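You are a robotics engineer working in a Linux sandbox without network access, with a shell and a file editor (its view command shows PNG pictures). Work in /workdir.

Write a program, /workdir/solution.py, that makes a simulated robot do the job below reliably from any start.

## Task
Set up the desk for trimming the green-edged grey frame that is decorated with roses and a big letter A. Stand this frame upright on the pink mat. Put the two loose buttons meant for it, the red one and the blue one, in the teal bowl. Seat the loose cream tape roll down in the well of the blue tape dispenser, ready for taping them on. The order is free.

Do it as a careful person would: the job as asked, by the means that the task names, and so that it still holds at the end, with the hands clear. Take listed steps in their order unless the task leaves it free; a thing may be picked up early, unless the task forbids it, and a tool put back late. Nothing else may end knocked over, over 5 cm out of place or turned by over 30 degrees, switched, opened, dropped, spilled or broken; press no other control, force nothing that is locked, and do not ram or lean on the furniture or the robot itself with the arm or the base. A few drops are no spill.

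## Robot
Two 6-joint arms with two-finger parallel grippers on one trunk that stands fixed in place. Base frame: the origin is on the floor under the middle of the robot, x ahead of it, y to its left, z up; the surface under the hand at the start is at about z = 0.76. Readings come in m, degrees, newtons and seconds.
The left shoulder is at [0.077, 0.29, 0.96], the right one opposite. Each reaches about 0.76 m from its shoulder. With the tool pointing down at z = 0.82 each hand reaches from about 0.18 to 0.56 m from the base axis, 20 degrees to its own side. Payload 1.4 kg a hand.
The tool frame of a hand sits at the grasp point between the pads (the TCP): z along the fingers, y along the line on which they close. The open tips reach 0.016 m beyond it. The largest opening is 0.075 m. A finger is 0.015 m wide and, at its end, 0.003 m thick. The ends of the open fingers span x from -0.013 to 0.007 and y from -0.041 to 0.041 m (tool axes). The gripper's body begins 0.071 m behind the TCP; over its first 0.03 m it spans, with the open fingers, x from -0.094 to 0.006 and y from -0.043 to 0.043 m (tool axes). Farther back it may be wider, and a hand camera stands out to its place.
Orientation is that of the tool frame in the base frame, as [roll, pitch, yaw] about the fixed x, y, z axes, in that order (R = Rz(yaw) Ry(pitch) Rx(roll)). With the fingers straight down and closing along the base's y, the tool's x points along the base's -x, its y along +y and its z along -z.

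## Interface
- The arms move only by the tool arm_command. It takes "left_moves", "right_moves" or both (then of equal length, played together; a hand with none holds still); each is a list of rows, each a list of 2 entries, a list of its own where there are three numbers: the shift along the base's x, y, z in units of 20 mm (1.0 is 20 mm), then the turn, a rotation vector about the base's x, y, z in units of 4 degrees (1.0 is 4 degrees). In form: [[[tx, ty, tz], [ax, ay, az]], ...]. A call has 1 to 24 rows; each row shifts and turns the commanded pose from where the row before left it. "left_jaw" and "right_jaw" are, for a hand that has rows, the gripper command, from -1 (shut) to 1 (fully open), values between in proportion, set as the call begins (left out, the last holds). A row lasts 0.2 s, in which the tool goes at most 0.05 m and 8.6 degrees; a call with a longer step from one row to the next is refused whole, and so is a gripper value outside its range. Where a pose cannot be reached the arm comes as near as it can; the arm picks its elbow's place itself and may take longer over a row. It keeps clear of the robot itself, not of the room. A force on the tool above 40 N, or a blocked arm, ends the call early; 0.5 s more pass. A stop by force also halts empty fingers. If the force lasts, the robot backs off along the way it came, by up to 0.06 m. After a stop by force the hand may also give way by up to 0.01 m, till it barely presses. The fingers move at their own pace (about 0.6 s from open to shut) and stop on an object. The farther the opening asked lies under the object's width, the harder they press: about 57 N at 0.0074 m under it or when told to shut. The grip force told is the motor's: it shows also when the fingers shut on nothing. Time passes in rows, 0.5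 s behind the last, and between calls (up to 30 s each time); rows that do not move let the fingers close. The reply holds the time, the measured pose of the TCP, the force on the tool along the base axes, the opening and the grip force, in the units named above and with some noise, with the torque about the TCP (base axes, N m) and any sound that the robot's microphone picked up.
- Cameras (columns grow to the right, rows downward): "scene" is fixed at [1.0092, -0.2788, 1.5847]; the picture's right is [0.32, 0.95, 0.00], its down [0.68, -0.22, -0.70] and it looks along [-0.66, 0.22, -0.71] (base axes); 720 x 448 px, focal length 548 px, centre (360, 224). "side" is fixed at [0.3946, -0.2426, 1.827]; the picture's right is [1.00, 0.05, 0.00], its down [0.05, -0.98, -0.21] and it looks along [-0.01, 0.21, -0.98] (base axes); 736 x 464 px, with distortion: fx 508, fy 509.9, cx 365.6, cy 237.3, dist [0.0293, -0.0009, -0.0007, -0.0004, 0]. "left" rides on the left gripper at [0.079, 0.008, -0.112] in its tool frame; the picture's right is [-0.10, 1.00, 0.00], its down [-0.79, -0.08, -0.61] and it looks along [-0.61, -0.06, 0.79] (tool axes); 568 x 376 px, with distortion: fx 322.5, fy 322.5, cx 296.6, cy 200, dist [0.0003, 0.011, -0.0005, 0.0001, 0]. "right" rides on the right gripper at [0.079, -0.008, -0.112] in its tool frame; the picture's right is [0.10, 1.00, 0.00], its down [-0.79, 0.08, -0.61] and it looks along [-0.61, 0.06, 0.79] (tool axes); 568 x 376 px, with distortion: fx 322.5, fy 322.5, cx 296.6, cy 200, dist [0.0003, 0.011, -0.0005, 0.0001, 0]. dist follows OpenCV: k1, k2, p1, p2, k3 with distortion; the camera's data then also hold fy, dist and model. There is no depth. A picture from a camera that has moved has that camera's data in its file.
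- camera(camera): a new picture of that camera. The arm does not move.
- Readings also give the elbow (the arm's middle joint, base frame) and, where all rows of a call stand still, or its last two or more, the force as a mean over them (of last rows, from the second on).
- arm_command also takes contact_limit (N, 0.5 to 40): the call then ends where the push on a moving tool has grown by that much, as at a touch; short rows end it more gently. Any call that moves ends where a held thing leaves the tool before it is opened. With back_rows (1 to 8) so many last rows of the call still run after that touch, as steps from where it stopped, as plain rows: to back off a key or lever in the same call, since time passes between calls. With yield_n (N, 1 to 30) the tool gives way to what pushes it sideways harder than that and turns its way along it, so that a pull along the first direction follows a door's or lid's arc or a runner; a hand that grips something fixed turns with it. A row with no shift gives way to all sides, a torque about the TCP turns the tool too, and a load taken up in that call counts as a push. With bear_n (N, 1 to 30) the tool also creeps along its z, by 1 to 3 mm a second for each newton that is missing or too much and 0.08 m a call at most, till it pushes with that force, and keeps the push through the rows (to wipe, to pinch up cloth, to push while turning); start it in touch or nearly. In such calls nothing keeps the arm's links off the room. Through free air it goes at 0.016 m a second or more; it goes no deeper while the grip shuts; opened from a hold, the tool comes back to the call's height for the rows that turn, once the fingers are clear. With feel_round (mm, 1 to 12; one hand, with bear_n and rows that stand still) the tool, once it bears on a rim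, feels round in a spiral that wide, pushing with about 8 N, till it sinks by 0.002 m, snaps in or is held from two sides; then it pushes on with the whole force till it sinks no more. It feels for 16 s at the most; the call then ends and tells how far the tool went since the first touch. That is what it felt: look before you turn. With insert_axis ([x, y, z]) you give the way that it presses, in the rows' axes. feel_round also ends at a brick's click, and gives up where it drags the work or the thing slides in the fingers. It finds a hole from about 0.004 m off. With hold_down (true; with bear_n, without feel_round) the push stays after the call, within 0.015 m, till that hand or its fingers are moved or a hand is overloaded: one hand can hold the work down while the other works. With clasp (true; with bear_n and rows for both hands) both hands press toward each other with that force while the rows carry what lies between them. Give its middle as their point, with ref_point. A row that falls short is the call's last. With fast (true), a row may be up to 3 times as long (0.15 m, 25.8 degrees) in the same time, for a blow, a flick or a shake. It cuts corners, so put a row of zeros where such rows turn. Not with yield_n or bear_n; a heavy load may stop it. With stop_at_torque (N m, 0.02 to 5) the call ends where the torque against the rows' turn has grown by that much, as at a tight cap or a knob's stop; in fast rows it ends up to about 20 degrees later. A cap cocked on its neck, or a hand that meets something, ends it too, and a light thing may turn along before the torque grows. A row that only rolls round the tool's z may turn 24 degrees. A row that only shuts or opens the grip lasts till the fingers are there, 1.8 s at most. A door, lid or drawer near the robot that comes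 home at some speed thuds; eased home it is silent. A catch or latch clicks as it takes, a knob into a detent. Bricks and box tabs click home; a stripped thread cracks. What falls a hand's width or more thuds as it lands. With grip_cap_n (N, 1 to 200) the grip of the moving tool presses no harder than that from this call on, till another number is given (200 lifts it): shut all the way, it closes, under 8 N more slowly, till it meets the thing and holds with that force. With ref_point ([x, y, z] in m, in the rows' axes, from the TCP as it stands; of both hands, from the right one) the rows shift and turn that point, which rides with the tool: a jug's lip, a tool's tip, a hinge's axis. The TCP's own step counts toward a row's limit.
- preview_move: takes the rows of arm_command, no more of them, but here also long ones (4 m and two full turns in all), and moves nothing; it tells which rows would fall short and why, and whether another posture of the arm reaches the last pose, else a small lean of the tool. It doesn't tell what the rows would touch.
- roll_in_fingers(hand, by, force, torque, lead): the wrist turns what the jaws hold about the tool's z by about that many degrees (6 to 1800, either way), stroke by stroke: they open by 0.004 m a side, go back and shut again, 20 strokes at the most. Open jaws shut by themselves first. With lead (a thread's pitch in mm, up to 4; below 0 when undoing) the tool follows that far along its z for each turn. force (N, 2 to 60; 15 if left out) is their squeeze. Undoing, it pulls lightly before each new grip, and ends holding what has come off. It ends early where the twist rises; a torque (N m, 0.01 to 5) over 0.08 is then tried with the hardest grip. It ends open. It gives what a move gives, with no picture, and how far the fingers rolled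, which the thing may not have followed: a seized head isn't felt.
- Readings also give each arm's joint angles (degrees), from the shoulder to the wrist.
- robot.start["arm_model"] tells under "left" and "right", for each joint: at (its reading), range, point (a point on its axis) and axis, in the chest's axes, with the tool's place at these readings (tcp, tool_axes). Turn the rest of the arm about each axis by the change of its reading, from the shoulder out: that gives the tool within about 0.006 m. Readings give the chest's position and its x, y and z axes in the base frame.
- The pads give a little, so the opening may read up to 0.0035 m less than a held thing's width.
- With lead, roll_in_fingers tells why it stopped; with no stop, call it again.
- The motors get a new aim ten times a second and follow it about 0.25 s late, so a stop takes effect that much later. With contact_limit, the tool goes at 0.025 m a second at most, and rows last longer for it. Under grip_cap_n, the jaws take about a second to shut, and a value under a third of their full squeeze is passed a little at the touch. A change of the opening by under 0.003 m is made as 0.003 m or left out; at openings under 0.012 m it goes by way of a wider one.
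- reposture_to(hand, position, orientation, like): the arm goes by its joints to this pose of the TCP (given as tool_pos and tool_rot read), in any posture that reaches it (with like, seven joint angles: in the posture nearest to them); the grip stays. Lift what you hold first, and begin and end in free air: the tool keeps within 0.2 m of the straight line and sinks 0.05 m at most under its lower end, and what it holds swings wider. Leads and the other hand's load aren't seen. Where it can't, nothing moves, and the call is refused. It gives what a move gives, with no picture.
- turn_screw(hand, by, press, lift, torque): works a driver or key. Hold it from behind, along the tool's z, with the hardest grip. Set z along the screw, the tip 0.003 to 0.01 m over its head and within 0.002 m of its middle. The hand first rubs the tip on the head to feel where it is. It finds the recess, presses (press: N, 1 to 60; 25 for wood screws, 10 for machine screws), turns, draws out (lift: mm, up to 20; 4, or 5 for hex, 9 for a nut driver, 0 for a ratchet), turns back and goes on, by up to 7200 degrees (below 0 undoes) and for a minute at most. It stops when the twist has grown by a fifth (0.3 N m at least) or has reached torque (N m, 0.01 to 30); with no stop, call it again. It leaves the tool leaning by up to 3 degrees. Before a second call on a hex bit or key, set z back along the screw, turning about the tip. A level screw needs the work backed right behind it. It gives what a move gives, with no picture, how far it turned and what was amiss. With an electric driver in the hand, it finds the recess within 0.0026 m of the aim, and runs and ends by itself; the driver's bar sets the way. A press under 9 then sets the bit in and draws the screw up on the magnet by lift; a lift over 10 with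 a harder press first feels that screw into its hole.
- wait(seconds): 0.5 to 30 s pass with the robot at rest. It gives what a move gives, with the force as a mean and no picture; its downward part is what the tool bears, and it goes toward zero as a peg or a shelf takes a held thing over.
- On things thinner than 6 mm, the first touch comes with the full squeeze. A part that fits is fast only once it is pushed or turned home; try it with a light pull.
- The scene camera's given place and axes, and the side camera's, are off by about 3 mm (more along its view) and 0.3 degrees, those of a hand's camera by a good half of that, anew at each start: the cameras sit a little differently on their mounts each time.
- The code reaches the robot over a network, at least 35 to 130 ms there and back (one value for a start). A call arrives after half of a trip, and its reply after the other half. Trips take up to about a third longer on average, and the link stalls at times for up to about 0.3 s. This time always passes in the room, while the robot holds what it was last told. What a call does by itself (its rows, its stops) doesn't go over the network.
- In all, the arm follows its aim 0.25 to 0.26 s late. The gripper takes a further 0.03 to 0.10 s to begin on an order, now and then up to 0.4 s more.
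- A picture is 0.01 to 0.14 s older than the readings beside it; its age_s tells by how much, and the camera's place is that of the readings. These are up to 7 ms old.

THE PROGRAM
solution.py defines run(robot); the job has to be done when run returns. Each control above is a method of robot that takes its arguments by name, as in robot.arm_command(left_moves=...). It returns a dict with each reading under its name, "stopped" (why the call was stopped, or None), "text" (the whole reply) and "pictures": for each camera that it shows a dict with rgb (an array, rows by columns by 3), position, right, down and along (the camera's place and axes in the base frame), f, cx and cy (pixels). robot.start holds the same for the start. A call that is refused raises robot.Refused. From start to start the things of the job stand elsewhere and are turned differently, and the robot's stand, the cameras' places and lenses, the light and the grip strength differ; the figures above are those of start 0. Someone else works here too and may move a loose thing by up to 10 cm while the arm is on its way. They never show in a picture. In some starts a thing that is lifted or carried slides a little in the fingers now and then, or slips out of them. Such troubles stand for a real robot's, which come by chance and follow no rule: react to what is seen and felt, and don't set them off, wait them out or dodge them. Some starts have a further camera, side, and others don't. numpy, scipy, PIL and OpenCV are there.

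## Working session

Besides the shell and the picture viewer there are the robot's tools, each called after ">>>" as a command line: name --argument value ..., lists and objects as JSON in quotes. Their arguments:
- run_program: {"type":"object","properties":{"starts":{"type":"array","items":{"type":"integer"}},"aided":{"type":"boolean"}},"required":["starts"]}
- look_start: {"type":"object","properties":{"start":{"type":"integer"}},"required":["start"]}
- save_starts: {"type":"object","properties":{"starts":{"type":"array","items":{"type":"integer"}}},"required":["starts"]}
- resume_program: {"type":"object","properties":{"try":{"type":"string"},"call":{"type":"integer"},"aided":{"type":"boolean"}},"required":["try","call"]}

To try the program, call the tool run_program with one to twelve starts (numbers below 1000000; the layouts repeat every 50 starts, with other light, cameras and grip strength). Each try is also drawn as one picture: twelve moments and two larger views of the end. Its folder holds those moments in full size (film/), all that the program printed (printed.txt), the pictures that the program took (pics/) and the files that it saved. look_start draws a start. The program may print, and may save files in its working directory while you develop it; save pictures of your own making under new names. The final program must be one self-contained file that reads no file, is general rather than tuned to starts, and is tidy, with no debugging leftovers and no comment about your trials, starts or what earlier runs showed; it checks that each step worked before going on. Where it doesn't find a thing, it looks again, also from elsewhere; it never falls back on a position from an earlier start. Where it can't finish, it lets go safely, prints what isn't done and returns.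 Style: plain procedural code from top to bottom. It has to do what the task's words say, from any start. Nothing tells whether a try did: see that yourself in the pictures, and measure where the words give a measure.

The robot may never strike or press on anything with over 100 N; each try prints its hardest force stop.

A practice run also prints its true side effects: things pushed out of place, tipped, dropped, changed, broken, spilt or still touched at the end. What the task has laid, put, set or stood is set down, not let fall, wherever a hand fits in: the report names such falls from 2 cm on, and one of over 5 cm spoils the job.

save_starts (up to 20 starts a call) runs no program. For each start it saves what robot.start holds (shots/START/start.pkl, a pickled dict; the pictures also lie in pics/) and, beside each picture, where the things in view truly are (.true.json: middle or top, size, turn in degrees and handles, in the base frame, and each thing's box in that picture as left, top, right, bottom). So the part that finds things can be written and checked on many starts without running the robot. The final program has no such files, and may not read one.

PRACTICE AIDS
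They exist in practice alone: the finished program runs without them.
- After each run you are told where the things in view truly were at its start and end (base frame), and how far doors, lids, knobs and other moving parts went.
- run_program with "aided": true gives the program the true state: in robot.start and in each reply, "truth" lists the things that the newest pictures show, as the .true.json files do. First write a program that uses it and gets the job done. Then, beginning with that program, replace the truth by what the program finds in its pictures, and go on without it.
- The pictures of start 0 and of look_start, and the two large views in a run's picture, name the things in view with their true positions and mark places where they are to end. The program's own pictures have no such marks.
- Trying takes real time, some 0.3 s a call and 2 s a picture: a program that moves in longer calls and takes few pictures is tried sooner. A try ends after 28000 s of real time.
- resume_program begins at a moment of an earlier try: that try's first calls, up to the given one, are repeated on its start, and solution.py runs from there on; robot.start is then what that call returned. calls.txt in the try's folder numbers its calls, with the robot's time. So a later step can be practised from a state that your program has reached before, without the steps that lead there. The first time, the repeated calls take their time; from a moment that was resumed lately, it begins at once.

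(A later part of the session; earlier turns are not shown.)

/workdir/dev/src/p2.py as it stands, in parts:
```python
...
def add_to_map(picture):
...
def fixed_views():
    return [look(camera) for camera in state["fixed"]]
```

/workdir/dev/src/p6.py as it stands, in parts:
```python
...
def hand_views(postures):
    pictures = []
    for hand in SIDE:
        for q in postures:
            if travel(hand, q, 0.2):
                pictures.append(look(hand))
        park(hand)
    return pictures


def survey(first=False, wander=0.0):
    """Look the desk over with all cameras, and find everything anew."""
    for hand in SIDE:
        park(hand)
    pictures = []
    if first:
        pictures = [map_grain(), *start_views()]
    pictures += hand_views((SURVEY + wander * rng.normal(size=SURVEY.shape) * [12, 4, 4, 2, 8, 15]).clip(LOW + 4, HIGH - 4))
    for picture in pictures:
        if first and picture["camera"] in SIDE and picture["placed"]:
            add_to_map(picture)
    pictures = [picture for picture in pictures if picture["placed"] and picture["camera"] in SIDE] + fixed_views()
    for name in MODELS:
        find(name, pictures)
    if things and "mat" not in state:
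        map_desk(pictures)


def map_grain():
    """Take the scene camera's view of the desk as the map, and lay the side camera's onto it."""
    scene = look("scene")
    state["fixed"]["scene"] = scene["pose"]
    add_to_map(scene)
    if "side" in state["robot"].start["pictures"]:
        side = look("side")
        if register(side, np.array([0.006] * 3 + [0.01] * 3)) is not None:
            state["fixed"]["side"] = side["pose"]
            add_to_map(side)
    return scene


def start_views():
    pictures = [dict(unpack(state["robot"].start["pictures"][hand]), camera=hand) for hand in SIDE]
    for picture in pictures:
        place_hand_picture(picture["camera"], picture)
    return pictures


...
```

```bash
cd /workdir/dev; cat src/p3.py src/p4.py
```

```text
# ---------------------------------------------------------------- what the things look like

COLOURS = {
    "red": lambda a, b, light: ramp(a, 0.7, 1.0) * ramp(b + 0.45 * a, -0.35, -0.1),
    "blue": lambda a, b, light: ramp(b - 0.5 * a, -0.1, 0.2) * ramp(a, 0.35, 0.15),
    "teal": lambda a, b, light: ramp(a, 0.12, -0.03) * ramp(b, -0.5, -0.3) * ramp(b + a, 0.05, -0.1) * ramp(light, 15, 35),
    "pink": lambda a, b, light: ramp(a, 0.08, 0.2) * ramp(b, -0.05, 0.04) * ramp(light, 40, 70),
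    "pale": lambda a, b, light: ramp(a, 0.22, 0.06) * ramp(b, -0.35, -0.15) * ramp(light, 50, 100),
    "grey": lambda a, b, light: ramp(np.abs(a - 0.1), 0.3, 0.15) * ramp(b, -0.5, -0.3) * ramp(light, 250, 220),
    "green": lambda a, b, light: ramp(a, 0.35, 0.2) * ramp(b, -0.15, -0.3) * ramp(light, 190, 140),
    "cream": lambda a, b, light: ramp(a, 0.5, 0.3) * ramp(b, -0.7, -0.45) * ramp(b, 0.03, -0.03) * ramp(light, 60, 110),
    "brown": lambda a, b, light: ramp(a, 0.1, 0.3) * ramp(b, -0.05, -0.2) * ramp(light, 130, 80),
    "dark": lambda a, b, light: ramp(light, 90, 45) * ramp(b, -0.9, -0.55),
    "wood": lambda a, b, light: ramp(a, 0.0, 0.1) * ramp(b + 0.7 * a, -0.12, -0.27) * ramp(light, 20, 35),
}


def ring(radius, count, height=0.0):
    angles = (np.arange(count) + 0.5) * 2 * np.pi / count
    return np.stack([radius * np.cos(angles), radius * np.sin(angles), np.full(count, height)], 1)


def spots(colour, weight, points, facing=Z, least=0.1):
    """Points that show a colour (or, with a weight below 0, don't) to an eye that they face."""
    points = np.asarray(points, float)
    return colour, weight / len(points), points, np.broadcast_to(facing, points.shape), least


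def edges(points, along, facing, least=-0.15, most=2.0, weight=1.0):
    """Rows of point, direction, normal, the range of the cosine to the eye in which it shows, and weight."""
    return np.column_stack([points, np.broadcast_to(along, points.shape), np.broadcast_to(unit(facing), points.shape),
                            np.tile([least, most, weight], (len(points), 1))])


def straight(start, end, facing, step=0.005, **options):
    start, end = np.array(start, float), np.array(end, float)
    count = max(1, round(np.linalg.norm(end - start) / step))
    return edges(start + (np.arange(count)[:, None] + 0.5) / count * (end - start), unit(end - start), facing, **options)


def button_model(colour):
    return {"spots": [spots(colour, 1, np.vstack([ring(0.004, 3, 0.004), ring(0.008, 7, 0.004)])),
                      spots(colour, -1, ring(0.018, 10))],
            "edges": edges(ring(0.011, 16, 0.003), np.cross(Z, ring(1, 16)), Z),
            "body": np.vstack([ring(0.011, 12, 0.004), [0.004 * Z]]), "step": 0.006, "yaws": [0.0]}


def bowl_model():
    wall = [ring(radius, 60, height) for radius, height in
            [(0.012, 0.008), (0.024, 0.009), (0.034, 0.013), (0.043, 0.021), (0.05, 0.032), (0.055, 0.042), (0.058, 0.046)]]
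    return {"spots": [spots("teal", 1, np.vstack([ring(0.02, 6, 0.046), ring(0.042, 14, 0.046)])),
                      spots("teal", -1, ring(0.075, 16, 0.046))],
            "edges": edges(ring(0.0565, 40, 0.046), np.cross(Z, ring(1, 40)), Z),
            "body": np.vstack(wall), "step": 0.012, "yaws": [0.0]}


ROLL_RADIUS, ROLL_WIDTH = 0.0255, 0.019


def roll_model():
    """The origin is on the desk under the roll; its axle runs along x."""
    centre, out, half = ROLL_RADIUS * Z, ring(1, 24)[:, [2, 0, 1]], ROLL_WIDTH / 2
    upper, around = out[out[:, 2] > 0.3], np.cross(X, out)
    marks = [spots("cream", 1, centre + ROLL_RADIUS * upper + x * X, upper) for x in (-0.005, 0.005)]
    marks.append(spots("cream", -1, ring(0.042, 10, ROLL_RADIUS)))
    lines = [edges(centre + ROLL_RADIUS * normals + x * X, X, normals, -0.09, 0.09)
             for normals in [ring(1, 36)[:, [2, 0, 1]]] for x in (-0.006, 0, 0.006)]
    for side in (-X, X):
        marks.append(spots("dark", 0.5, centre + 0.008 * out[::4] + half * side, side, 0.25))
        marks.append(spots("dark", 0.15, [centre + 0.014 * side], side, -0.2))
        lines.append(edges(centre + ROLL_RADIUS * out + half * side, around, out + side))
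        lines.append(edges(centre + 0.0125 * out[::2] + half * side, around[::2], side, 0.2))
        lines.append(edges(centre + 0.0025 * out[::2] + 0.0135 * side, X, out[::2], -0.26, 0.26, 0.7))
    body = [centre + radius * out + x * X for x in (-half, half) for radius in (ROLL_RADIUS, 0.018)]
    return {"spots": marks, "edges": np.vstack(lines), "step": 0.008, "yaws": np.arange(0.0, 180, 30),
            "body": np.vstack(body + [centre + ROLL_RADIUS * out, [centre - 0.0165 * X, centre + 0.0165 * X]])}


WALL_TOP, SEAT = 0.055, 0.0365


def dispenser_model():
    """The origin is on the desk under the middle of the axle's slots; x points away from the cutter."""
    marks = [spots("pale", 1, block([-0.014, 0.008, 0.018, 0.028], [-0.018, 0.018], [WALL_TOP])),
             spots("pale", 0.6, block([0.036, 0.044], [-0.012, 0, 0.012], [0.049])),
             spots("pale", 0.5, block([-0.057, -0.04], [-0.018, 0.018], [0.047])),
             spots("dark", 0.8, block([-0.014, -0.002, 0.01, 0.02], [-0.005, 0.005], [0.052])),
             spots("cream", 0.4, block([-0.05, -0.04, -0.03], [0.0], [0.0565])),
             spots("pale", -1, block([-0.05, -0.02, 0.01, 0.04], [-0.048, 0.048], [0.04]))]
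    lines = [straight((0.029, -0.011, 0.053), (0.029, 0.011, 0.053), Z),
             straight((-0.023, -0.009, 0.0565), (-0.023, 0.009, 0.0565), Z),
             straight((-0.068, -0.01, 0.056), (-0.068, 0.01, 0.056), Z)]
    for s in (-1, 1):
        lines += [straight((x0, s * 0.012, WALL_TOP), (x1, s * 0.012, WALL_TOP), Z)
                  for x0, x1 in [(-0.016, -0.004), (0.004, 0.026)]]
        lines += [straight((x, s * 0.012, WALL_TOP), (x, s * 0.0175, WALL_TOP), Z, 0.002) for x in (-0.0032, 0.0032)]
        lines += [straight((-0.003, s * 0.0175, WALL_TOP), (0.003, s * 0.0175, WALL_TOP), Z, 0.003),
                  straight((-0.058, s * 0.0095, 0.0565), (-0.025, s * 0.0095, 0.0565), Z, 0.008),
                  straight((-0.016, s * 0.024, 0.054), (0.03, s * 0.024, 0.054), Z + s * Y, 0.008),
                  straight((-0.058, s * 0.0275, 0.002), (0.043, s * 0.0275, 0.002), s * Y, 0.015, least=0.1)]
    body = block(span(-0.068, 0.052, 0.005), span(-0.026, 0.026, 0.0052), [0.01, 0.025, 0.04, WALL_TOP])
    return {"spots": marks, "edges": np.vstack(lines), "body": body, "step": 0.01, "yaws": np.arange(0.0, 360, 20)}


# The frame's board, in the frame's own axes: x across it, y up its slope, z out of its decorated face.
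BOARD = shift([0, -0.047, 0]) @ turn(X, 51.0)
FEET = np.array([(-0.069, -0.047, 0), (0, -0.047, 0), (0.069, -0.047, 0), (-0.029, 0.063, 0), (0.021, 0.063, 0)])


def frame_model():
    """The origin is on the desk under the frame's middle; its strut stands toward y."""
    across, up, face = BOARD[:3, :3].T
    heights = span(0.02, 0.16, 0.028)
    marks = [spots("grey", 1, carry(BOARD, block([-0.047, 0.05], [0.1, 0.12, 0.14], [0.011])), face, 0.2),
             spots("grey", 0.6, carry(BOARD, block(span(-0.04, 0.04, 0.02), [0.155], [0.011])), face, 0.2),
             spots("green", 0.7, carry(BOARD, block([-0.064, 0.064], heights, [0.004])), face, 0.2),
             spots("brown", 0.8, carry(BOARD, block([-0.012, 0.012], [0.05, 0.08, 0.11], [0.012])), face, 0.2),
             spots("wood", -1, carry(BOARD, block([-0.05, 0.05], heights, [0.006])), face, -0.1),
             spots("brown", 1.5, carry(BOARD, block([-0.055, 0, 0.055], heights[1:], [0.0])), -face, 0.15),
             spots("brown", 0.5, [(0, 0.052, 0.02), (0, 0.045, 0.04)], Y, 0.15),
             spots("wood", 1, carry(BOARD, block([-0.09, 0.09], heights[1:], [0.0])), Z, -1)]
    lines = []
    for left, right, top, depth, least in [(-0.069, 0.068, 0.17, 0.003, -2), (-0.057, 0.062, 0.164, 0.012, 0.1)]:
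        corners = carry(BOARD, np.array([(left, 0.01, depth), (left, top, depth), (right, top, depth), (right, 0.01, depth)]))
        lines += [straight(a, b, face, 0.012, least=least) for a, b in zip(corners, corners[1:])]
    lines.append(straight(*carry(BOARD, block([-0.055, 0.06], [-0.001], [0.012])), face, 0.015, least=0.1))
    corners = [(-0.024, 0.044, 0.05), (-0.029, 0.063, 0), (0.021, 0.063, 0), (0.017, 0.044, 0.05)]
    lines += [straight(a, b, Y + 0.3 * Z, 0.008, least=0.0) for a, b in zip(corners, corners[1:])]
    board = [block(span(-0.069, 0.069, 0.01), span(0, 0.172, 0.01), [0.0]),
             block(span(-0.058, 0.058, 0.01), span(0.003, 0.163, 0.01), [0.011]),
             block(span(-0.05, 0.04, 0.01), span(0.015, 0.145, 0.01), [0.025])]
    strut = [(x, 0.063 - 0.035 * t, 0.09 * t) for x in span(-0.029, 0.021, 0.01) for t in span(0, 1, 0.1)]
    return {"spots": marks, "edges": np.vstack(lines), "body": np.vstack([carry(BOARD, np.vstack(board)), strut]),
            "step": 0.018, "yaws": np.arange(0.0, 360, 20)}


MODELS = {"frame": frame_model(), "dispenser": dispenser_model(), "bowl": bowl_model(), "roll": roll_model(),
          "red button": button_model("red"), "blue button": button_model("blue")}


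# ---------------------------------------------------------------- finding things

def colour_map(picture, colour):
    if colour not in picture:
        picture[colour] = (255 * COLOURS[colour](*hues(picture["rgb"])) * picture["open"]).astype(np.uint8)
    return picture[colour]


def edge_map(picture, level):
    """Strength and doubled direction of the picture's edges, widened more at each level."""
    if ("edges", level) not in picture:
        image = np.log(blur(picture["rgb"].astype(np.float32), 0.8) + 25)
        image = np.dstack([0.6 * image.mean(-1), image[..., 0] - image[..., 1], image[..., 2] - image[..., 1]])
        down, right = np.gradient(image, axis=(0, 1))
        xx, yy, xy = (right**2).sum(-1), (down**2).sum(-1), (right * down).sum(-1)
        field = np.dstack([xx - yy, 2 * xy]) / (1.5 * blur(xx + yy, 2) + 0.025**2)[..., None]
        field = blur(field * picture["open"][..., None], 0.7 * 2**level) * [1, 1.35, 2.2, 3.5][level]
        picture["edges", level] = (1000 * field).astype(np.int16)
    return picture["edges", level]


def judge(model, pictures, T, detail=None):
    """How well the model fits the pictures at each of the poses T, and in how many pictures it would show.

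    Colours always count; edges count too if detail gives the length (m) to which they are to fit.
    """
    colour, colour_seen, edge, edge_seen = np.zeros((4, len(T)))
    for picture in pictures:
        eye = carry(inverse(T), picture["pose"][None, :3, 3])[:, 0]
        distance = np.linalg.norm(eye, axis=1, keepdims=True)

        def cosine(points, normals):
            return (eye @ normals.T - (points * normals).sum(1)) / distance

        found, shown, due, best = np.zeros((4, len(T)))
        for name, weight, points, normals, least in model["spots"]:
            pixels, facing = project(picture, carry(T, points)), cosine(points, normals) > least
            found += weight * (sample(colour_map(picture, name), pixels) * facing).sum(1) / 255
            shown += abs(weight) * (sample(picture["open"], pixels) * facing).sum(1)
            due += abs(weight) * facing.sum(1)
            best += max(weight, 0) * facing.sum(1)
        shown /= due + 1e-6
        colour, colour_seen = colour + shown * found / (best + 1e-6), colour_seen + shown**2
        if detail is not None and shown.any():
            points, along, normals, limits = np.split(model["edges"], 4, axis=1)
            pixels = project(picture, carry(T, points))
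            dx, dy = np.moveaxis(project(picture, carry(T, points + 0.001 * along)) - pixels, -1, 0)
            length, facing = np.hypot(dx, dy) + 1e-6, cosine(points, normals)
            weight = length * limits[:, 2] * (facing > limits[:, 0]) * (facing < limits[:, 1])
            weight /= weight.sum(1, keepdims=True) + 1e-6
            level = int(np.clip(np.log2(detail * picture["f"] / distance.mean() / 1.2) + 0.5, 0, 3))
            field = sample(edge_map(picture, level), pixels) / 1000
            edge += (weight * (field[..., 0] * (dy**2 - dx**2) - field[..., 1] * 2 * dx * dy) / length**2).sum(1)
            edge_seen += (weight * sample(picture["open"], pixels)).sum(1)
    return colour / (colour_seen + 0.4) + 1.3 * edge / (edge_seen + 0.4), colour_seen


def refine(name, pictures, T, spread, axes=None):
    """Climb from the pose T to the best fit nearby. spread is a twist in the pose axes, or in the thing's own."""
    model, axes = MODELS[name], T if axes is None else axes
    mean, spread, rest = np.zeros(6), np.asarray(spread, float), inverse(axes) @ T
    scale, size = spread, np.abs(model["body"][:, :2]).max()
    for _ in range(8):
        twists = mean + scale * rng.normal(size=(80, 6))
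        scores = judge(model, pictures, axes @ twist(twists) @ rest, max(scale[:3].max(), 0.5 * size * scale[3:].max()))[0]
        best = twists[np.argsort(-scores + 0.003 * ((twists / (spread + 1e-9)) ** 2).sum(1))[:10]]
        scale = 0.35 * scale + 0.65 * np.sqrt(best.var(0) + 0.5 * (best.mean(0) - mean) ** 2)
        mean = best.mean(0)
    T = axes @ twist(mean) @ rest
    (score,), (views,) = judge(model, pictures, T[None], 0.0015)
    return T, score * (views + 0.4) / (views + 0.15)


def search(name, pictures, around=(0.45, 0.0), reach=(0.3, 0.52), rest=np.eye(4), keep=5):
    """The likeliest pose, and its score, of a thing that rests on the desk within reach of a place."""
    model = MODELS[name]
    step, yaws = model["step"], model["yaws"]
    tries = block(*[middle + span(-r, r, step) for middle, r in zip(around, reach)], yaws)
    if name == "roll" and "dispenser" in things:
        tries = tries[cKDTree(body("dispenser")[:, :2]).query(tries[:, :2])[0] > 0.006]
    scores = np.concatenate([judge(model, pictures, standing(*tries[i:i + 4000].T) @ rest)[0]
                             for i in range(0, len(tries), 4000)])
    tries = tries[np.argsort(-scores)[:600]]
    tries = tries[np.argsort(-judge(model, pictures, standing(*tries.T) @ rest, 0.5 * step)[0])]
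    spread, fits = [0.6 * step, 0.6 * step, 0, 0, 0, 0.2 * (len(yaws) > 1)], []
    while len(tries) and len(fits) < keep:
        fits.append(refine(name, pictures, standing(*tries[0]) @ rest, spread, standing(*tries[0])))
        apart = np.abs(tries - tries[0])
        tries = tries[(np.hypot(apart[:, 0], apart[:, 1]) > 2.2 * step) | (np.abs(apart[:, 2] - 180) < 140)]
    return best_of(fits)


def best_of(fits):
    return max(fits, key=lambda fit: fit[1])


def body(name):
    return carry(things[name], MODELS[name]["body"])


def without(picture, points):
    """A copy of the picture in which what lies behind these points counts as hidden."""
    copy = {key: picture[key] for key in ("rgb", "pose", "f", "fy", "cx", "cy", "lens")}
    outline = cv2.convexHull(project(picture, points).astype(np.int32))
    copy["open"] = picture["open"] * cv2.erode(cv2.fillConvexPoly(np.ones_like(picture["open"]), outline, 0), disc(7))
    return copy


def disc(size):
    return cv2.getStructuringElement(cv2.MORPH_ELLIPSE, (size, size))


# ---------------------------------------------------------------- the mat and the clutter

PLAN_CELL = 0.004
PLAN = block(span(0.1, 1.0, PLAN_CELL), span(-0.66, 0.66, PLAN_CELL), [DESK]).reshape(226, -1, 3)


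def share_of_views(pictures, colour):
    """For each cell of PLAN, the share of the pictures that see this colour there."""
    pixels = [project(picture, PLAN) for picture in pictures]
    shown = sum(sample(picture["open"], at) for picture, at in zip(pictures, pixels))
    found = sum(sample(cv2.medianBlur(colour_map(picture, colour), 5), at) / 255 for picture, at in zip(pictures, pixels))
    return found / (shown + 0.1)


def largest_patch(mask, worth=1.0):
    labels, count = ndimage.label(mask)
    if not count:
        return mask
    return (labels == 1 + np.argmax(ndimage.sum(mask * worth, labels, np.arange(count) + 1))).astype(np.uint8)


def filled(mask):
    hull = np.zeros_like(mask)
    return cv2.fillConvexPoly(hull, cv2.convexHull(cv2.findNonZero(mask)), 1) if mask.any() else hull


def map_desk(pictures):
    """Find the free part of the mat, and the clutter: the space through which no camera saw the bare top."""
    pink = share_of_views(pictures, "pink")
    mat = largest_patch(cv2.morphologyEx((pink > 0.6).astype(np.uint8), cv2.MORPH_OPEN, disc(7)), pink)
    if mat.sum() * PLAN_CELL**2 < 0.015:
        return False
    state["mat"] = ndimage.distance_transform_edt(mat) * PLAN_CELL
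    wood = (share_of_views(pictures, "wood") > 0.85).astype(np.uint8)
    state["desk"] = ndimage.distance_transform_edt(filled(cv2.morphologyEx(wood, cv2.MORPH_OPEN, disc(11)))) * PLAN_CELL
    columns = PLAN[::3, ::3]
    voxels = columns.reshape(-1, 1, 3) + span(0.012, 0.228, 0.012)[:, None] * Z
    free = cKDTree(np.vstack([body(name) for name in things])).query(voxels, distance_upper_bound=0.035)[0] < 1
    views = np.zeros(free.shape, int)
    for picture in pictures:
        on_mat = np.zeros_like(picture["open"])
        outline = project(picture, PLAN[mat > 0]).clip(-3000, 3000).astype(np.int32)
        cv2.fillConvexPoly(on_mat, cv2.convexHull(outline), 1)
        bare = np.maximum(colour_map(picture, "wood"), colour_map(picture, "pink") * on_mat)
        bare = cv2.morphologyEx((bare > 110).astype(np.uint8), cv2.MORPH_CLOSE, disc(3))
        pixels = project(picture, voxels)
        free |= sample(cv2.erode(bare, disc(3)), pixels, cv2.INTER_NEAREST) > 0
        views += sample(picture["open"], pixels)
    solid = (~free & (views >= 2)).reshape(columns.shape[:2] + (-1,)) & (state["desk"][::3, ::3, None] > 0.04)
    solid = np.logical_and.accumulate(solid, axis=2)
    lying_on_mat = PLAN[cv2.erode(filled(mat), disc(7)) > mat] + 0.018 * Z
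    state["clutter"] = np.vstack([voxels[solid.reshape(free.shape)], lying_on_mat])
    tall = np.kron(solid[..., 2], np.ones((3, 3)))[:PLAN.shape[0], :PLAN.shape[1]]
    state["aside"] = ndimage.distance_transform_edt(tall == 0) * PLAN_CELL
    return True


def room(table, points):
    """How far inside a region of PLAN the points lie."""
    cells = np.rint((points[..., :2] - PLAN[0, 0, :2]) / PLAN_CELL).astype(int)
    return table[cells[..., 0].clip(0, len(table) - 1), cells[..., 1].clip(0, table.shape[1] - 1)]
```

```bash
cd /workdir/dev; cat src/p5.py lib.py hooks.py; cat ../solution.py
```

```text
# ---------------------------------------------------------------- keeping clear

STAND = np.vstack([block(span(0.04, 0.16, 0.02), span(-0.44, 0.44, 0.02), [0.82, 0.855]),
                   block([0.02, 0.06, 0.1], [-0.34, -0.3, -0.26, 0.26, 0.3, 0.34], span(0.87, 1.0, 0.02)),
                   block([-0.02], [-0.02, 0.02], span(0.87, 1.5, 0.02))])
FINGER_BALLS = 26


def arm_balls(hand, q, opening):
    """Centres and radii of balls that cover the gripper and the forearm."""
    finger = [(0.003, 0.001, 0.011, 0.005), (-0.004, 0.001, 0.011, 0.005), (0.001, 0.003, 0, 0.007),
              (-0.01, 0.003, 0, 0.007), (0, 0.006, -0.017, 0.01), (-0.02, 0.006, -0.017, 0.01)]
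    finger += [(x, 0.01, -0.038, 0.013) for x in (-0.002, -0.022, -0.042)]
    finger += [(x, 0.014, -0.063, 0.017) for x in (-0.004, -0.03, -0.055, -0.08)]
    balls = [(x, side * (opening / 2 + y), z, r) for x, y, z, r in finger for side in (-1, 1)]
    balls += [(x, y, -0.08, 0.026) for x in (-0.077, -0.044, -0.011) for y in (-0.028, 0, 0.028)]
    balls += [(-0.044, 0, z, 0.046) for z in (-0.12, -0.16, -0.2)]
    balls += [(0.087, 0.008 * SIDE[hand], -0.124, 0.022), (0.055, 0, -0.14, 0.018), (0.02, 0, -0.155, 0.018)]
    balls = np.array(balls)
    _, elbow, wrist = chain(hand, q + arms[hand]["error"][:6])
    forearm = elbow[..., None, :] + np.linspace(0, 1, 5)[:, None] * (wrist - elbow)[..., None, :]
    return np.concatenate([carry(true_pose(hand, q), balls[:, :3]), forearm], -2), np.r_[balls[:, 3], [0.055] * 5]


def obstacles(hand, *ignored):
    other = "left" if hand == "right" else "right"
    centres, radii = arm_balls(other, joints(other), gap(other))
    shell = centres[:, None] + radii[:, None, None] * np.vstack([np.eye(3), -np.eye(3)])
    parts = [STAND, state["clutter"], shell.reshape(-1, 3)] + [body(name) for name in things if name not in ignored]
    return cKDTree(np.vstack(parts))


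def clearance(hand, q, opening, tree, load=None, touching=False):
    """The least distance from the arm, and from the points that it carries, to the desk and the obstacles."""
    centres, radii = arm_balls(hand, q, opening)
    if load is not None:
        centres, radii = np.concatenate([centres, carry(true_pose(hand, q), load)], -2), np.r_[radii, np.zeros(len(load))]
    height = centres[..., 2] - DESK + 0.03 * touching * (np.arange(len(radii)) < FINGER_BALLS)
    return (np.minimum(tree.query(centres, distance_upper_bound=0.1)[0], height) - radii).min(-1).clip(max=0.045)


def elbow_room(hand, q):
    """From 0 to 1: how wide a berth the low parts of the arm give the clutter, whose thin parts may be unseen."""
    centres, radii = arm_balls(hand, q, 0.04)
    above = np.maximum(centres[..., 2] - radii - DESK - 0.18, 0)
    return ramp((room(state["aside"], centres) - radii + 3 * above).min(-1), -0.03, 0.1)


def travel(hand, goal, speed=0.16):
    """Go to the joint readings goal by a short way that keeps clear. False if there is none, or on a stop."""
    name, grip = state["held"].get(hand, (None, None))
    tree, start = obstacles(hand, name), joints(hand)
    load = None if name is None else carry(grip, MODELS[name]["body"][::1 + len(MODELS[name]["body"]) // 150])
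    ends = clearance(hand, np.array([start, goal]), gap(hand), tree, load)
    for count, wildness in [(1, 0.0), (70, 1.0), (150, 2.0), (300, 3.0)]:
        size = wildness * rng.uniform(0.15, 1, (count, 1, 1))
        inner = start + np.sort(rng.uniform(0, 1, (count, 2, 1)), 1) * (goal - start)
        inner += size * (rng.normal(size=(count, 2, 6)) * [6, 6, 8, 9, 7, 7] + [0, -12, 0, 6, 0, 0])
        corners = np.concatenate([np.tile(start, (count, 1, 1)), inner.clip(LOW + 2, HIGH - 2), np.tile(goal, (count, 1, 1))], 1)
        ways = np.concatenate([np.linspace(corners[:, k], corners[:, k + 1], 13, axis=1) for k in range(3)], 1)
        places = true_pose(hand, ways)[..., :3, 3]
        steps = np.linalg.norm(np.diff(places, axis=1, prepend=places[:, :1]), axis=-1)
        steps += 0.002 * np.abs(np.diff(ways, axis=1, prepend=ways[:, :1])).max(-1)
        gone, free = steps.cumsum(1), clearance(hand, ways, gap(hand), tree, load)
        wanted = np.minimum(ends[0] + 0.1 * gone, ends[1] + 0.1 * (gone[:, -1:] - gone)) - 0.004
        safe = (free >= np.minimum(wanted, 0.03 - 0.006 * wildness)).all(1)
        crowding = 1 - elbow_room(hand, ways)
        height = 0 if name is None else 8 * (places[..., 2] - places[:, [0, -1], 2].max(1, keepdims=True)).clip(0)
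        cost = (steps * (1 + 6 * ramp(free, 0.03, 0) ** 2 + 2 * crowding + height)).sum(1)
        if safe.any() and (wildness or crowding.max() < crowding[0, [0, -1]].max() + 0.2):
            return follow(hand, corners[np.argmin(np.where(safe, cost, np.inf)), 1:], speed)
    return False


# ---------------------------------------------------------------- choosing grasps and places

DOWN = turn(Y, 180.0)
OPENING = {"frame": 0.058, "roll": 0.048, "red button": 0.04, "blue button": 0.04}
WIDTH = {"frame": (0.006, 0.032), "roll": (0.0145, 0.022), "red button": (0.014, 0.025), "blue button": (0.014, 0.025)}
HOME = {"frame": None, "roll": "dispenser", "red button": "bowl", "blue button": "bowl"}
BACK = shift(-0.055 * Z)


def lift(name):
    return shift((0.03 if name == "frame" else 0.05) * Z)


def tips_at(place, yaw, tilt):
    """Tool poses that put the lowest corner of the finger ends at a place, tilted about the closing line."""
    corner = np.stack([0.001 + 0.005 * np.tanh(tilt / 12), 0 * tilt, 0.016 + 0 * tilt], -1)
    return shift(place) @ turn(Z, yaw) @ DOWN @ turn(Y, tilt) @ shift(-corner)


def grasps(name):
    """Tool poses, in the thing's axes, at which it can be held, and what each costs."""
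    if name == "frame":
        table = np.array([(x, lean, flip) for lean in range(-90, 91, 15) for x in (-0.045, 0.053) for flip in (-90, 90)
                          if abs(lean) <= 15 or lean * x < 0], float)
        x, lean, flip = table.T
        T = BOARD @ shift(np.stack([x, 0.154 + 0 * x, 0.006 + 0 * x], 1)) @ turn(Z, lean) @ turn(X, 90.0) @ turn(Z, flip + 90)
        return T, 0.15 * (x > 0) + 0.3 * (lean / 90) ** 2
    if name == "roll":
        yaw, tilt = block([-90.0, 90.0], span(-30, 50, 10)).T
        return tips_at((ROLL_RADIUS + 0.011) * Z, yaw, tilt), 0.5 * (tilt / 45) ** 2
    yaw, tilt = block(span(0, 345, 15), span(-24, 48, 12)).T
    return tips_at(0 * Z, yaw, tilt), 0.7 * (tilt / 45) ** 2


def fits_at(name, T, distance):
    """Whether the thing at the poses T would keep this distance from the clutter and the other things."""
    tree = cKDTree(np.vstack([state["clutter"]] + [body(other) for other in things if other != name]))
    points = MODELS[name]["body"][::1 + len(MODELS[name]["body"]) // 80]
    return np.isinf(tree.query(carry(T, points), distance_upper_bound=distance)[0]).all(-1)


def goals(name):
    """Poses at which the thing is to be let go, and what each costs."""
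    if name == "frame":
        middle = PLAN[state["mat"] > 0].mean(0)
        spots_on_mat = PLAN[::2, ::2][state["mat"][::2, ::2] > 0.045]
        T = shift(spots_on_mat[:, None] + 0.002 * Z) @ turn(Z, span(0, 350, 10))
        T = T[room(state["mat"], carry(T, FEET)).min(-1) > 0.007]
        T = T[fits_at(name, T, 0.01)]
        edge = room(state["mat"], carry(T, FEET)).min(-1)
        return T, 1.2 * ramp(edge, 0.025, 0.005) + 3 * np.linalg.norm(T[:, :3, 3] - middle, axis=1)
    if name == "roll":
        yaw, roll = block([-90.0, 90.0], span(-30, 30, 10)).T
        T = things["dispenser"] @ shift(0.045 * Z) @ turn(Z, yaw) @ turn(X, roll) @ shift(-ROLL_RADIUS * Z)
        return T, 0.4 * (roll / 30) ** 2
    yaws, heights = span(0, 345, 15), [0.016, 0.025]
    yaw, heading, tilt, height = np.vstack([block(yaws, [0], [0], heights), block(yaws, yaws[::4], [16, 32], heights)]).T
    T = things["bowl"] @ shift(height[:, None] * Z) @ turn(Z, heading) @ turn(X, tilt) @ turn(Z, yaw - heading)
    return T, 0.4 * (tilt / 32) ** 2 + 100 * (height - heights[0])


def stations(name, T):
    """The tool at the thing, lifted with it, and drawn back from it."""
    return np.stack([T, lift(name) @ T, T @ BACK], -3)


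def ease(hand, name, T):
    """How well the joints reach the stations of the tool poses T: at most 1, and very low where they don't."""
    spare = margin(joints_for(hand, stations(name, T))).min(-1)
    return np.where(spare > 1.5, ramp(spare, 0, 16) - 0.5 * (1 + T[..., 2, 2]), -99)


def space(hand, name, T, opening, tree):
    """How well the arm keeps clear at the stations of the reachable tool poses T."""
    q = joints_for(hand, stations(name, T))
    free = clearance(hand, q, opening, tree, touching=True).min(-1)
    return np.where(free > 0.002, 1.5 * ramp(free, 0, 0.02) + 1.5 * elbow_room(hand, q[:, 0]), -99)


def best_places(hand, name, holds, places, costs):
    """For each hold (a tool pose in the thing's axes) the best of the places, and its score."""
    scores = np.array([ease(hand, name, places @ hold) - costs for hold in holds])
    order = np.argsort(-scores + rng.uniform(0, 0.15, scores.shape), axis=1)[:, :max(16, 300 // len(holds))]
    scores = np.take_along_axis(scores, order, 1)
    able = scores > -50
    tree = obstacles(hand, name, "dispenser" if name == "roll" else None)
    scores[able] += space(hand, name, (places[order] @ holds[:, None])[able], WIDTH[name][1] + 0.008, tree)
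    return places[order[np.arange(len(holds)), scores.argmax(1)]], scores.max(1)


def sources(name):
    """Poses as from which the thing can be taken: frame and roll turn a little to meet fingers that close askew."""
    if name == "frame":
        pivot, (yaw, lean) = shift(0.048 * Y), block(span(-24, 24, 12), [0]).T
    elif name == "roll" and not resting_on(name):
        pivot, (yaw, lean) = shift(0.04 * Z), block(span(-30, 30, 15), span(-24, 24, 12)).T
    else:
        pivot, (yaw, lean) = np.eye(4), np.zeros((2, 1))
    return things[name] @ pivot @ turn(Z, yaw) @ turn(Y, lean) @ inverse(pivot), np.abs(yaw) / 15 + np.abs(lean) / 10


def plan_move(name, places, costs):
    """The best hand, grasp and place for moving a thing to one of the places, or None."""
    holds, hold_costs = grasps(name)
    starts, start_costs = sources(name)
    plans = []
    for hand in SIDE:
        T = starts[:, None] @ holds
        scores = ease(hand, name, T) - hold_costs - start_costs[:, None]
        able = scores > -50
        scores[able] += space(hand, name, T[able], OPENING[name], obstacles(hand, name, resting_on(name)))
        picks = [k for k in np.argsort(-scores.max(0))[:30] if scores[:, k].max() > -50]
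        if picks and len(places):
            for k, place, score in zip(picks, *best_places(hand, name, holds[picks], places, costs)):
                start = scores[:, k].argmax()
                plans.append({"name": name, "hand": hand, "hold": holds[k], "place": place, "score": score + scores[start, k],
                              "skew": inverse(things[name]) @ starts[start]})
    plans = [plan for plan in plans if plan["score"] > -50]
    return max(plans, key=lambda plan: plan["score"] + 0.3 * state["setbacks"] * rng.uniform(), default=None)


def resting_on(name):
    return "dispenser" if name == "roll" and things[name][2, 3] > DESK + 0.006 else None


def stopovers(name):
    """Free places on the desk from which one of the hands could take the thing to its goal."""
    T = standing(*block(span(0.3, 0.58, 0.035), span(-0.28, 0.32, 0.04), span(0, 330, 30)).T)
    T = T[(room(state["desk"], T[:, :3, 3]) > 0.09) & (room(state["mat"], T[:, :3, 3]) == 0)]
    T = T[fits_at(name, T, 0.03)]
    holds, hold_costs = grasps(name)
    places, costs = goals(name)
    onward = np.full(len(T), -99.0)
    for hand in SIDE if len(places) and len(T) else ():
        for hold, score in zip(holds, best_places(hand, name, holds, places, costs)[1] - hold_costs):
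            if score > -50:
                onward = np.maximum(onward, ease(hand, name, T @ hold) + score)
    costs = 2 * np.linalg.norm(T[:, :3, 3] - things[name][:3, 3], axis=1) - onward - 0.7 * fits_at(name, T, 0.06)
    return T[onward > -50], costs[onward > -50]


import sys, os, glob, pickle, time
sys.path.insert(0,'/workdir/dev')
def source(parts): return ''.join(open(f'/workdir/dev/src/{p}.py').read() for p in parts)
def load_parts(g, parts):
    for p in parts:
        f=f'/workdir/dev/src/{p}.py'; exec(compile(open(f).read(),f,'exec'),g)
import numpy as np
np.set_printoptions(precision=3,suppress=True,linewidth=200)
class Rec:
    def __init__(s,robot): s.r=robot; s.start=robot.start; s.Refused=robot.Refused; s.log=[]; s.truth=robot.start.get('truth')
    def __getattr__(s,n):
        f=getattr(s.r,n)
        def call(**kw):
            rep=f(**kw); s.log.append((n,kw,rep))
            if rep.get('truth'): s.truth=rep['truth']
            if n!='camera':
                h='left' if 'left_moves' in kw else 'right'; o={k:v for k,v in kw.items() if not k.endswith('_moves')}
                say(f"  #{len(s.log)} t={rep['time']:.1f} {h[0]} n={len(kw.get(h+'_moves',[]))}",o or '',rep[h+'_tool_pos'],'F',rep[h+'_contact_force'],'gap',rep[h+'_finger_gap'],rep[h+'_grasp_force'],rep['stopped'] or '',[v for k,v in rep.items() if 'sound' in k or 'hear' in k] or '')
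            return rep
        return call
    def dump(s): pickle.dump((s.start,s.log),open('log.pkl','wb'))
class Done(Exception): pass
class Replay:
    class Refused(Exception): pass
    def __init__(s,run):
        s.start,s.log=pickle.load(open(glob.glob(f'/workdir/runs/{run}/log.pkl')[0],'rb')); s.i=0; s.truth=s.start.get('truth')
    def __getattr__(s,n):
        def call(**kw):
            if s.i>=len(s.log) or s.log[s.i][0]!=n: raise Done(s.i)
            s.i+=1; rep=s.log[s.i-1][2]
            if rep.get('truth'): s.truth=rep['truth']
            return rep
        return call
SAY=['say.txt']
def say(*a):
    if SAY[0] is None: print(*a)
    else:
        with open(SAY[0],'a') as f: print(*a,file=f)
from lib import *
def install(g):
    np=g['np']; state=g['state']; things=g['things']
    def tru(name):
        T=state['robot'].truth
        if not T: return None
        k={'frame':'decorated letter frame','bowl':'bead bowl','roll':'tape roll','dispenser':'tape dispenser'}.get(name,'button')
        return [t for t in T if t['name']==k]
    def fmt(name,T):
        c={'roll':[0,0,0.0255],'dispenser':[-0.007,0,0.028],'frame':[0,0,0.069],'bowl':[0,0,0.023]}.get(name,[0,0,0.002]); P=T[:3,:3]@c+T[:3,3]; yaw=np.degrees(np.arctan2(T[1,0],T[0,0]))
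        s=f'{(P*1e3).round(1)} yaw {yaw:.0f}'; t=tru(name)
        if t:
            t=min(t,key=lambda t:np.linalg.norm(P-t['centre'])); a=(yaw-t['yaw']-90*(name=='dispenser')+90)%180-90
            s+=f" err {((P-t['centre'])*1e3).round(1)}"+('' if 'b' in name else f' {a:.1f}')
        return s
    def note(tag,*a):
        if tag=='plan': p=a[0]; say('PLAN',p['name'],p['hand'],'final' if p['final'] else 'STOPOVER',f"{p['score']:.1f}",'place',p['place'][:3,3],'skew',np.degrees(g['untwist'](p['skew'])[3:]).round(),'q',g['joints_for'](p['hand'],things[p['name']]@p['skew']@p['hold']).round(),g['joints_for'](p['hand'],p['place']@p['hold']).round())
        elif len(a)>2 and np.shape(a[1])==(4,4): say(tag,a[0],fmt(a[0],a[1]),np.round(a[2],2),*[(np.asarray(x)*1e3).round(1) if isinstance(x,np.ndarray) else x for x in a[3:]])
        else: say(tag,*[(np.asarray(x)*1e3).round(1) if isinstance(x,(np.ndarray,float)) else x for x in a])
    g['note']=note
    look0=g['look']
    def look(c):
        p=look0(c)
        if c in g['SIDE']: say(f"  pic#{getattr(state['robot'],'i',0) if isinstance(state['robot'],Replay) else len(state['robot'].log)}",c[0],'' if p['placed'] else 'UNPLACED',f"q={p['quality']:.2f} a={p['area']*1e4:.0f} chi={p.get('chi',-1):.0f}",(p.get('miss',np.zeros(6))*[1e3,1e3,1e3,57,57,57]).round(1))
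        return p
    g['look']=look
    travel0=g['travel']
    def travel(*a,**k):
        ok=travel0(*a,**k)
        if not ok: say('TRAVEL FAILED',a)
        return ok
    g['travel']=travel
PARTS=['p1','p2','p3','p4','p5','p6']
def dev_run(robot):
    g={}; load_parts(g,PARTS); install(g); robot=Rec(robot); open('source.py','w').write(source(PARTS)); t=time.process_time()
    try: g['run'](robot)
    finally: robot.dump(); say('cpu',time.process_time()-t)
import sys; sys.path.insert(0,'/workdir/dev')
from hooks import dev_run
def run(robot): dev_run(robot)
```

```bash
cd /workdir/dev; python3 - <<'E'
s=open('src/p6.py').read()
s=s.replace("""    pictures = []
    if first:
        pictures = [map_grain(), *start_views()]
""","""    pictures = []
    if first:
        map_grain()
        pictures = start_views()
""")
s=s.replace("""        if first and picture["camera"] in SIDE and picture["placed"]:""","""        if first and picture["placed"]:""")
s=s.replace("""if picture["placed"] and picture["camera"] in SIDE] + fixed_views()""","""if picture["placed"]] + fixed_views()""")
s=s.replace("""            add_to_map(side)
    return scene
""","""            add_to_map(side)
""")
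open('src/p6.py','w').write(s)
E
grep -n "def survey" -A22 src/p6.py; ls /workdir/runs
```

```text
72:def survey(first=False, wander=0.0):
73-    """Look the desk over with all cameras, and find everything anew."""
74-    for hand in SIDE:
75-        park(hand)
76-    pictures = []
77-    if first:
78-        map_grain()
79-        pictures = start_views()
80-    pictures += hand_views((SURVEY + wander * rng.normal(size=SURVEY.shape) * [12, 4, 4, 2, 8, 15]).clip(LOW + 4, HIGH - 4))
81-    for picture in pictures:
82-        if first and picture["placed"]:
83-            add_to_map(picture)
84-    pictures = [picture for picture in pictures if picture["placed"]] + fixed_views()
85-    for name in MODELS:
86-        find(name, pictures)
87-    if things and "mat" not in state:
88-        map_desk(pictures)
89-
90-
91-def map_grain():
92-    """Take the scene camera's view of the desk as the map, and lay the side camera's onto it."""
93-    scene = look("scene")
94-    state["fixed"]["scene"] = scene["pose"]
003_start0
004_start4
004_start7
005_start4
005_start7
006_start4
007_start0
007_start1
007_start2
008_start2
008_start4
```

>>> run_program --starts '[2,4]' --aided true

```text
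start 2: the program ran to its end; ended at 1085 s after 475 calls; force stops 0; side effects: none; picture: runs/009_start2/film.png
truly, at the start (base frame, m): decorated letter frame middle [0.373, 0.296, 0.829], turned 98.0 degrees; pink craft mat middle [0.658, 0.05, 0.761], turned -103.0 degrees; button middle [0.333, 0.194, 0.762], turned -176.0 degrees; bead bowl middle [0.343, -0.201, 0.783], turned -89.0 degrees; button middle [0.346, 0.032, 0.762], turned 117.0 degrees; tape roll middle [0.41, 0.075, 0.785], turned 41.0 degrees; tape dispenser well top [0.457, -0.01, 0.77], turned -90.0 degrees; frame strut middle [0.327, 0.285, 0.8], turned to 59.5 degrees (shut 0.0, open 60.0); tape strip middle [0.415, -0.01, 0.816], turned -90.0 degrees; tape dispenser middle [0.45, -0.01, 0.788], turned -90.0 degrees; chipboard scrap middle [0.54, -0.151, 0.761], turned -65.0 degrees; ink pad middle [0.59, 0.38, 0.768], turned -90.0 degrees; middle desk drawer middle [0.431, 0.05, 0.653], slid to 0.0 (shut 0.0, open 0.32); chipboard scrap middle [0.532, -0.279, 0.761], turned -20.0 degrees; rubber stamp middle [0.55, 0.49, 0.774], turned -90.0 degrees; hole press lever middle [0.566, -0.36, 0.895], turned to -0.0 degrees (shut 0.0, open 30.0)
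truly, at the end (base frame, m): decorated letter frame middle [0.636, 0.035, 0.831], turned 81.0 degrees; pink craft mat middle [0.658, 0.05, 0.761], turned -103.0 degrees; bead bowl middle [0.34, -0.202, 0.783], turned -94.0 degrees; button middle [0.337, -0.203, 0.772], turned 98.0 degrees; tape roll middle [0.457, -0.011, 0.795], turned 90.0 degrees; tape dispenser well top [0.457, -0.01, 0.77], turned -90.0 degrees; embosser crank middle [0.543, -0.64, 0.872], turned to 0.0 degrees (shut 0.0, open 720.0); hole press lever middle [0.566, -0.36, 0.895], turned to -0.0 degrees (shut 0.0, open 30.0)
truly, parts that move: frame strut turns from 0 (shut) to 60 (open) degrees: 59.5 at the start, 59.4 to 59.9 on the way, 59.4 at the end; middle desk drawer slides from 0 (shut) to 320 (open) mm: 0 at the start, 0 to 0 on the way, 0 at the end; hole press lever turns from 0 (shut) to 30 (open) degrees: -0 at the start, -0 to -0 on the way, -0 at the end; embosser crank turns from 0 (shut) to 720 (open) degrees: 0 at the start, 0 to 0 on the way, 0 at the end; hole press pin slides from 0 (shut) to 22 (open) mm: -0 at the start, -0 to -0 on the way, -0 at the end; left desk drawer slides from 0 (shut) to 320 (open) mm: 0 at the start, 0 to 0 on the way, 0 at the end; trinket box lid turns from 0 (shut) to 105 (open) degrees: -0 at the start, -0 to -0 on the way, -0 at the end; right desk drawer slides from 0 (shut) to 320 (open) mm: 0 at the start, 0 to 0 on the way, 0 at the end
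Not done: the tape roll is not seated in the dispenser.

start 4: the program ran to its end; ended at 795 s after 399 calls; force stops 0; side effects: none; picture: runs/009_start4/film.png
truly, at the start (base frame, m): decorated letter frame middle [0.444, 0.298, 0.829], turned 5.0 degrees; pink craft mat middle [0.708, 0.0, 0.761], turned -103.0 degrees; button middle [0.364, 0.187, 0.762], turned -71.0 degrees; bead bowl middle [0.485, -0.264, 0.783], turned -107.0 degrees; button middle [0.358, -0.088, 0.762], turned 49.0 degrees; tape roll middle [0.434, 0.071, 0.785], turned 157.0 degrees; tape dispenser well top [0.507, -0.06, 0.77], turned -90.0 degrees; tape strip middle [0.465, -0.06, 0.816], turned -90.0 degrees; tape dispenser middle [0.5, -0.06, 0.788], turned -90.0 degrees; frame strut middle [0.436, 0.345, 0.8], turned to 59.5 degrees (shut 0.0, open 60.0); chipboard scrap middle [0.59, -0.201, 0.761], turned -65.0 degrees; middle desk drawer middle [0.481, 0.0, 0.653], slid to 0.0 (shut 0.0, open 0.32); rubber stamp middle [0.6, 0.44, 0.774], turned -90.0 degrees; left desk drawer middle [0.482, 0.55, 0.653], slid to 0.0 (shut 0.0, open 0.32); chipboard scrap middle [0.582, -0.33, 0.761], turned -20.0 degrees; wooden plaque middle [0.615, 0.56, 0.766], turned -87.0 degrees
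truly, at the end (base frame, m): decorated letter frame middle [0.668, -0.024, 0.831], turned -1.0 degrees; pink craft mat middle [0.708, 0.0, 0.761], turned -103.0 degrees; button middle [0.485, -0.266, 0.772], turned -111.0 degrees; bead bowl middle [0.485, -0.264, 0.783], turned -107.0 degrees; tape roll middle [0.507, -0.06, 0.795], turned 89.0 degrees; tape dispenser well top [0.507, -0.06, 0.77], turned -90.0 degrees
truly, parts that move: frame strut turns from 0 (shut) to 60 (open) degrees: 59.5 at the start, 59.4 to 59.5 on the way, 59.4 at the end; middle desk drawer slides from 0 (shut) to 320 (open) mm: 0 at the start, 0 to 0 on the way, 0 at the end; left desk drawer slides from 0 (shut) to 320 (open) mm: 0 at the start, 0 to 0 on the way, 0 at the end; hole press lever turns from 0 (shut) to 30 (open) degrees: -0 at the start, -0 to -0 on the way, -0 at the end; hole press pin slides from 0 (shut) to 22 (open) mm: -0 at the start, -0 to -0 on the way, -0 at the end; embosser crank turns from 0 (shut) to 720 (open) degrees: 0 at the start, 0 to 0 on the way, 0 at the end; embosser bed slides from 0 (shut) to 120 (open) mm: 0 at the start, 0 to 0 on the way, 0 at the end
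Not done: the tape roll is not seated in the dispenser.
```

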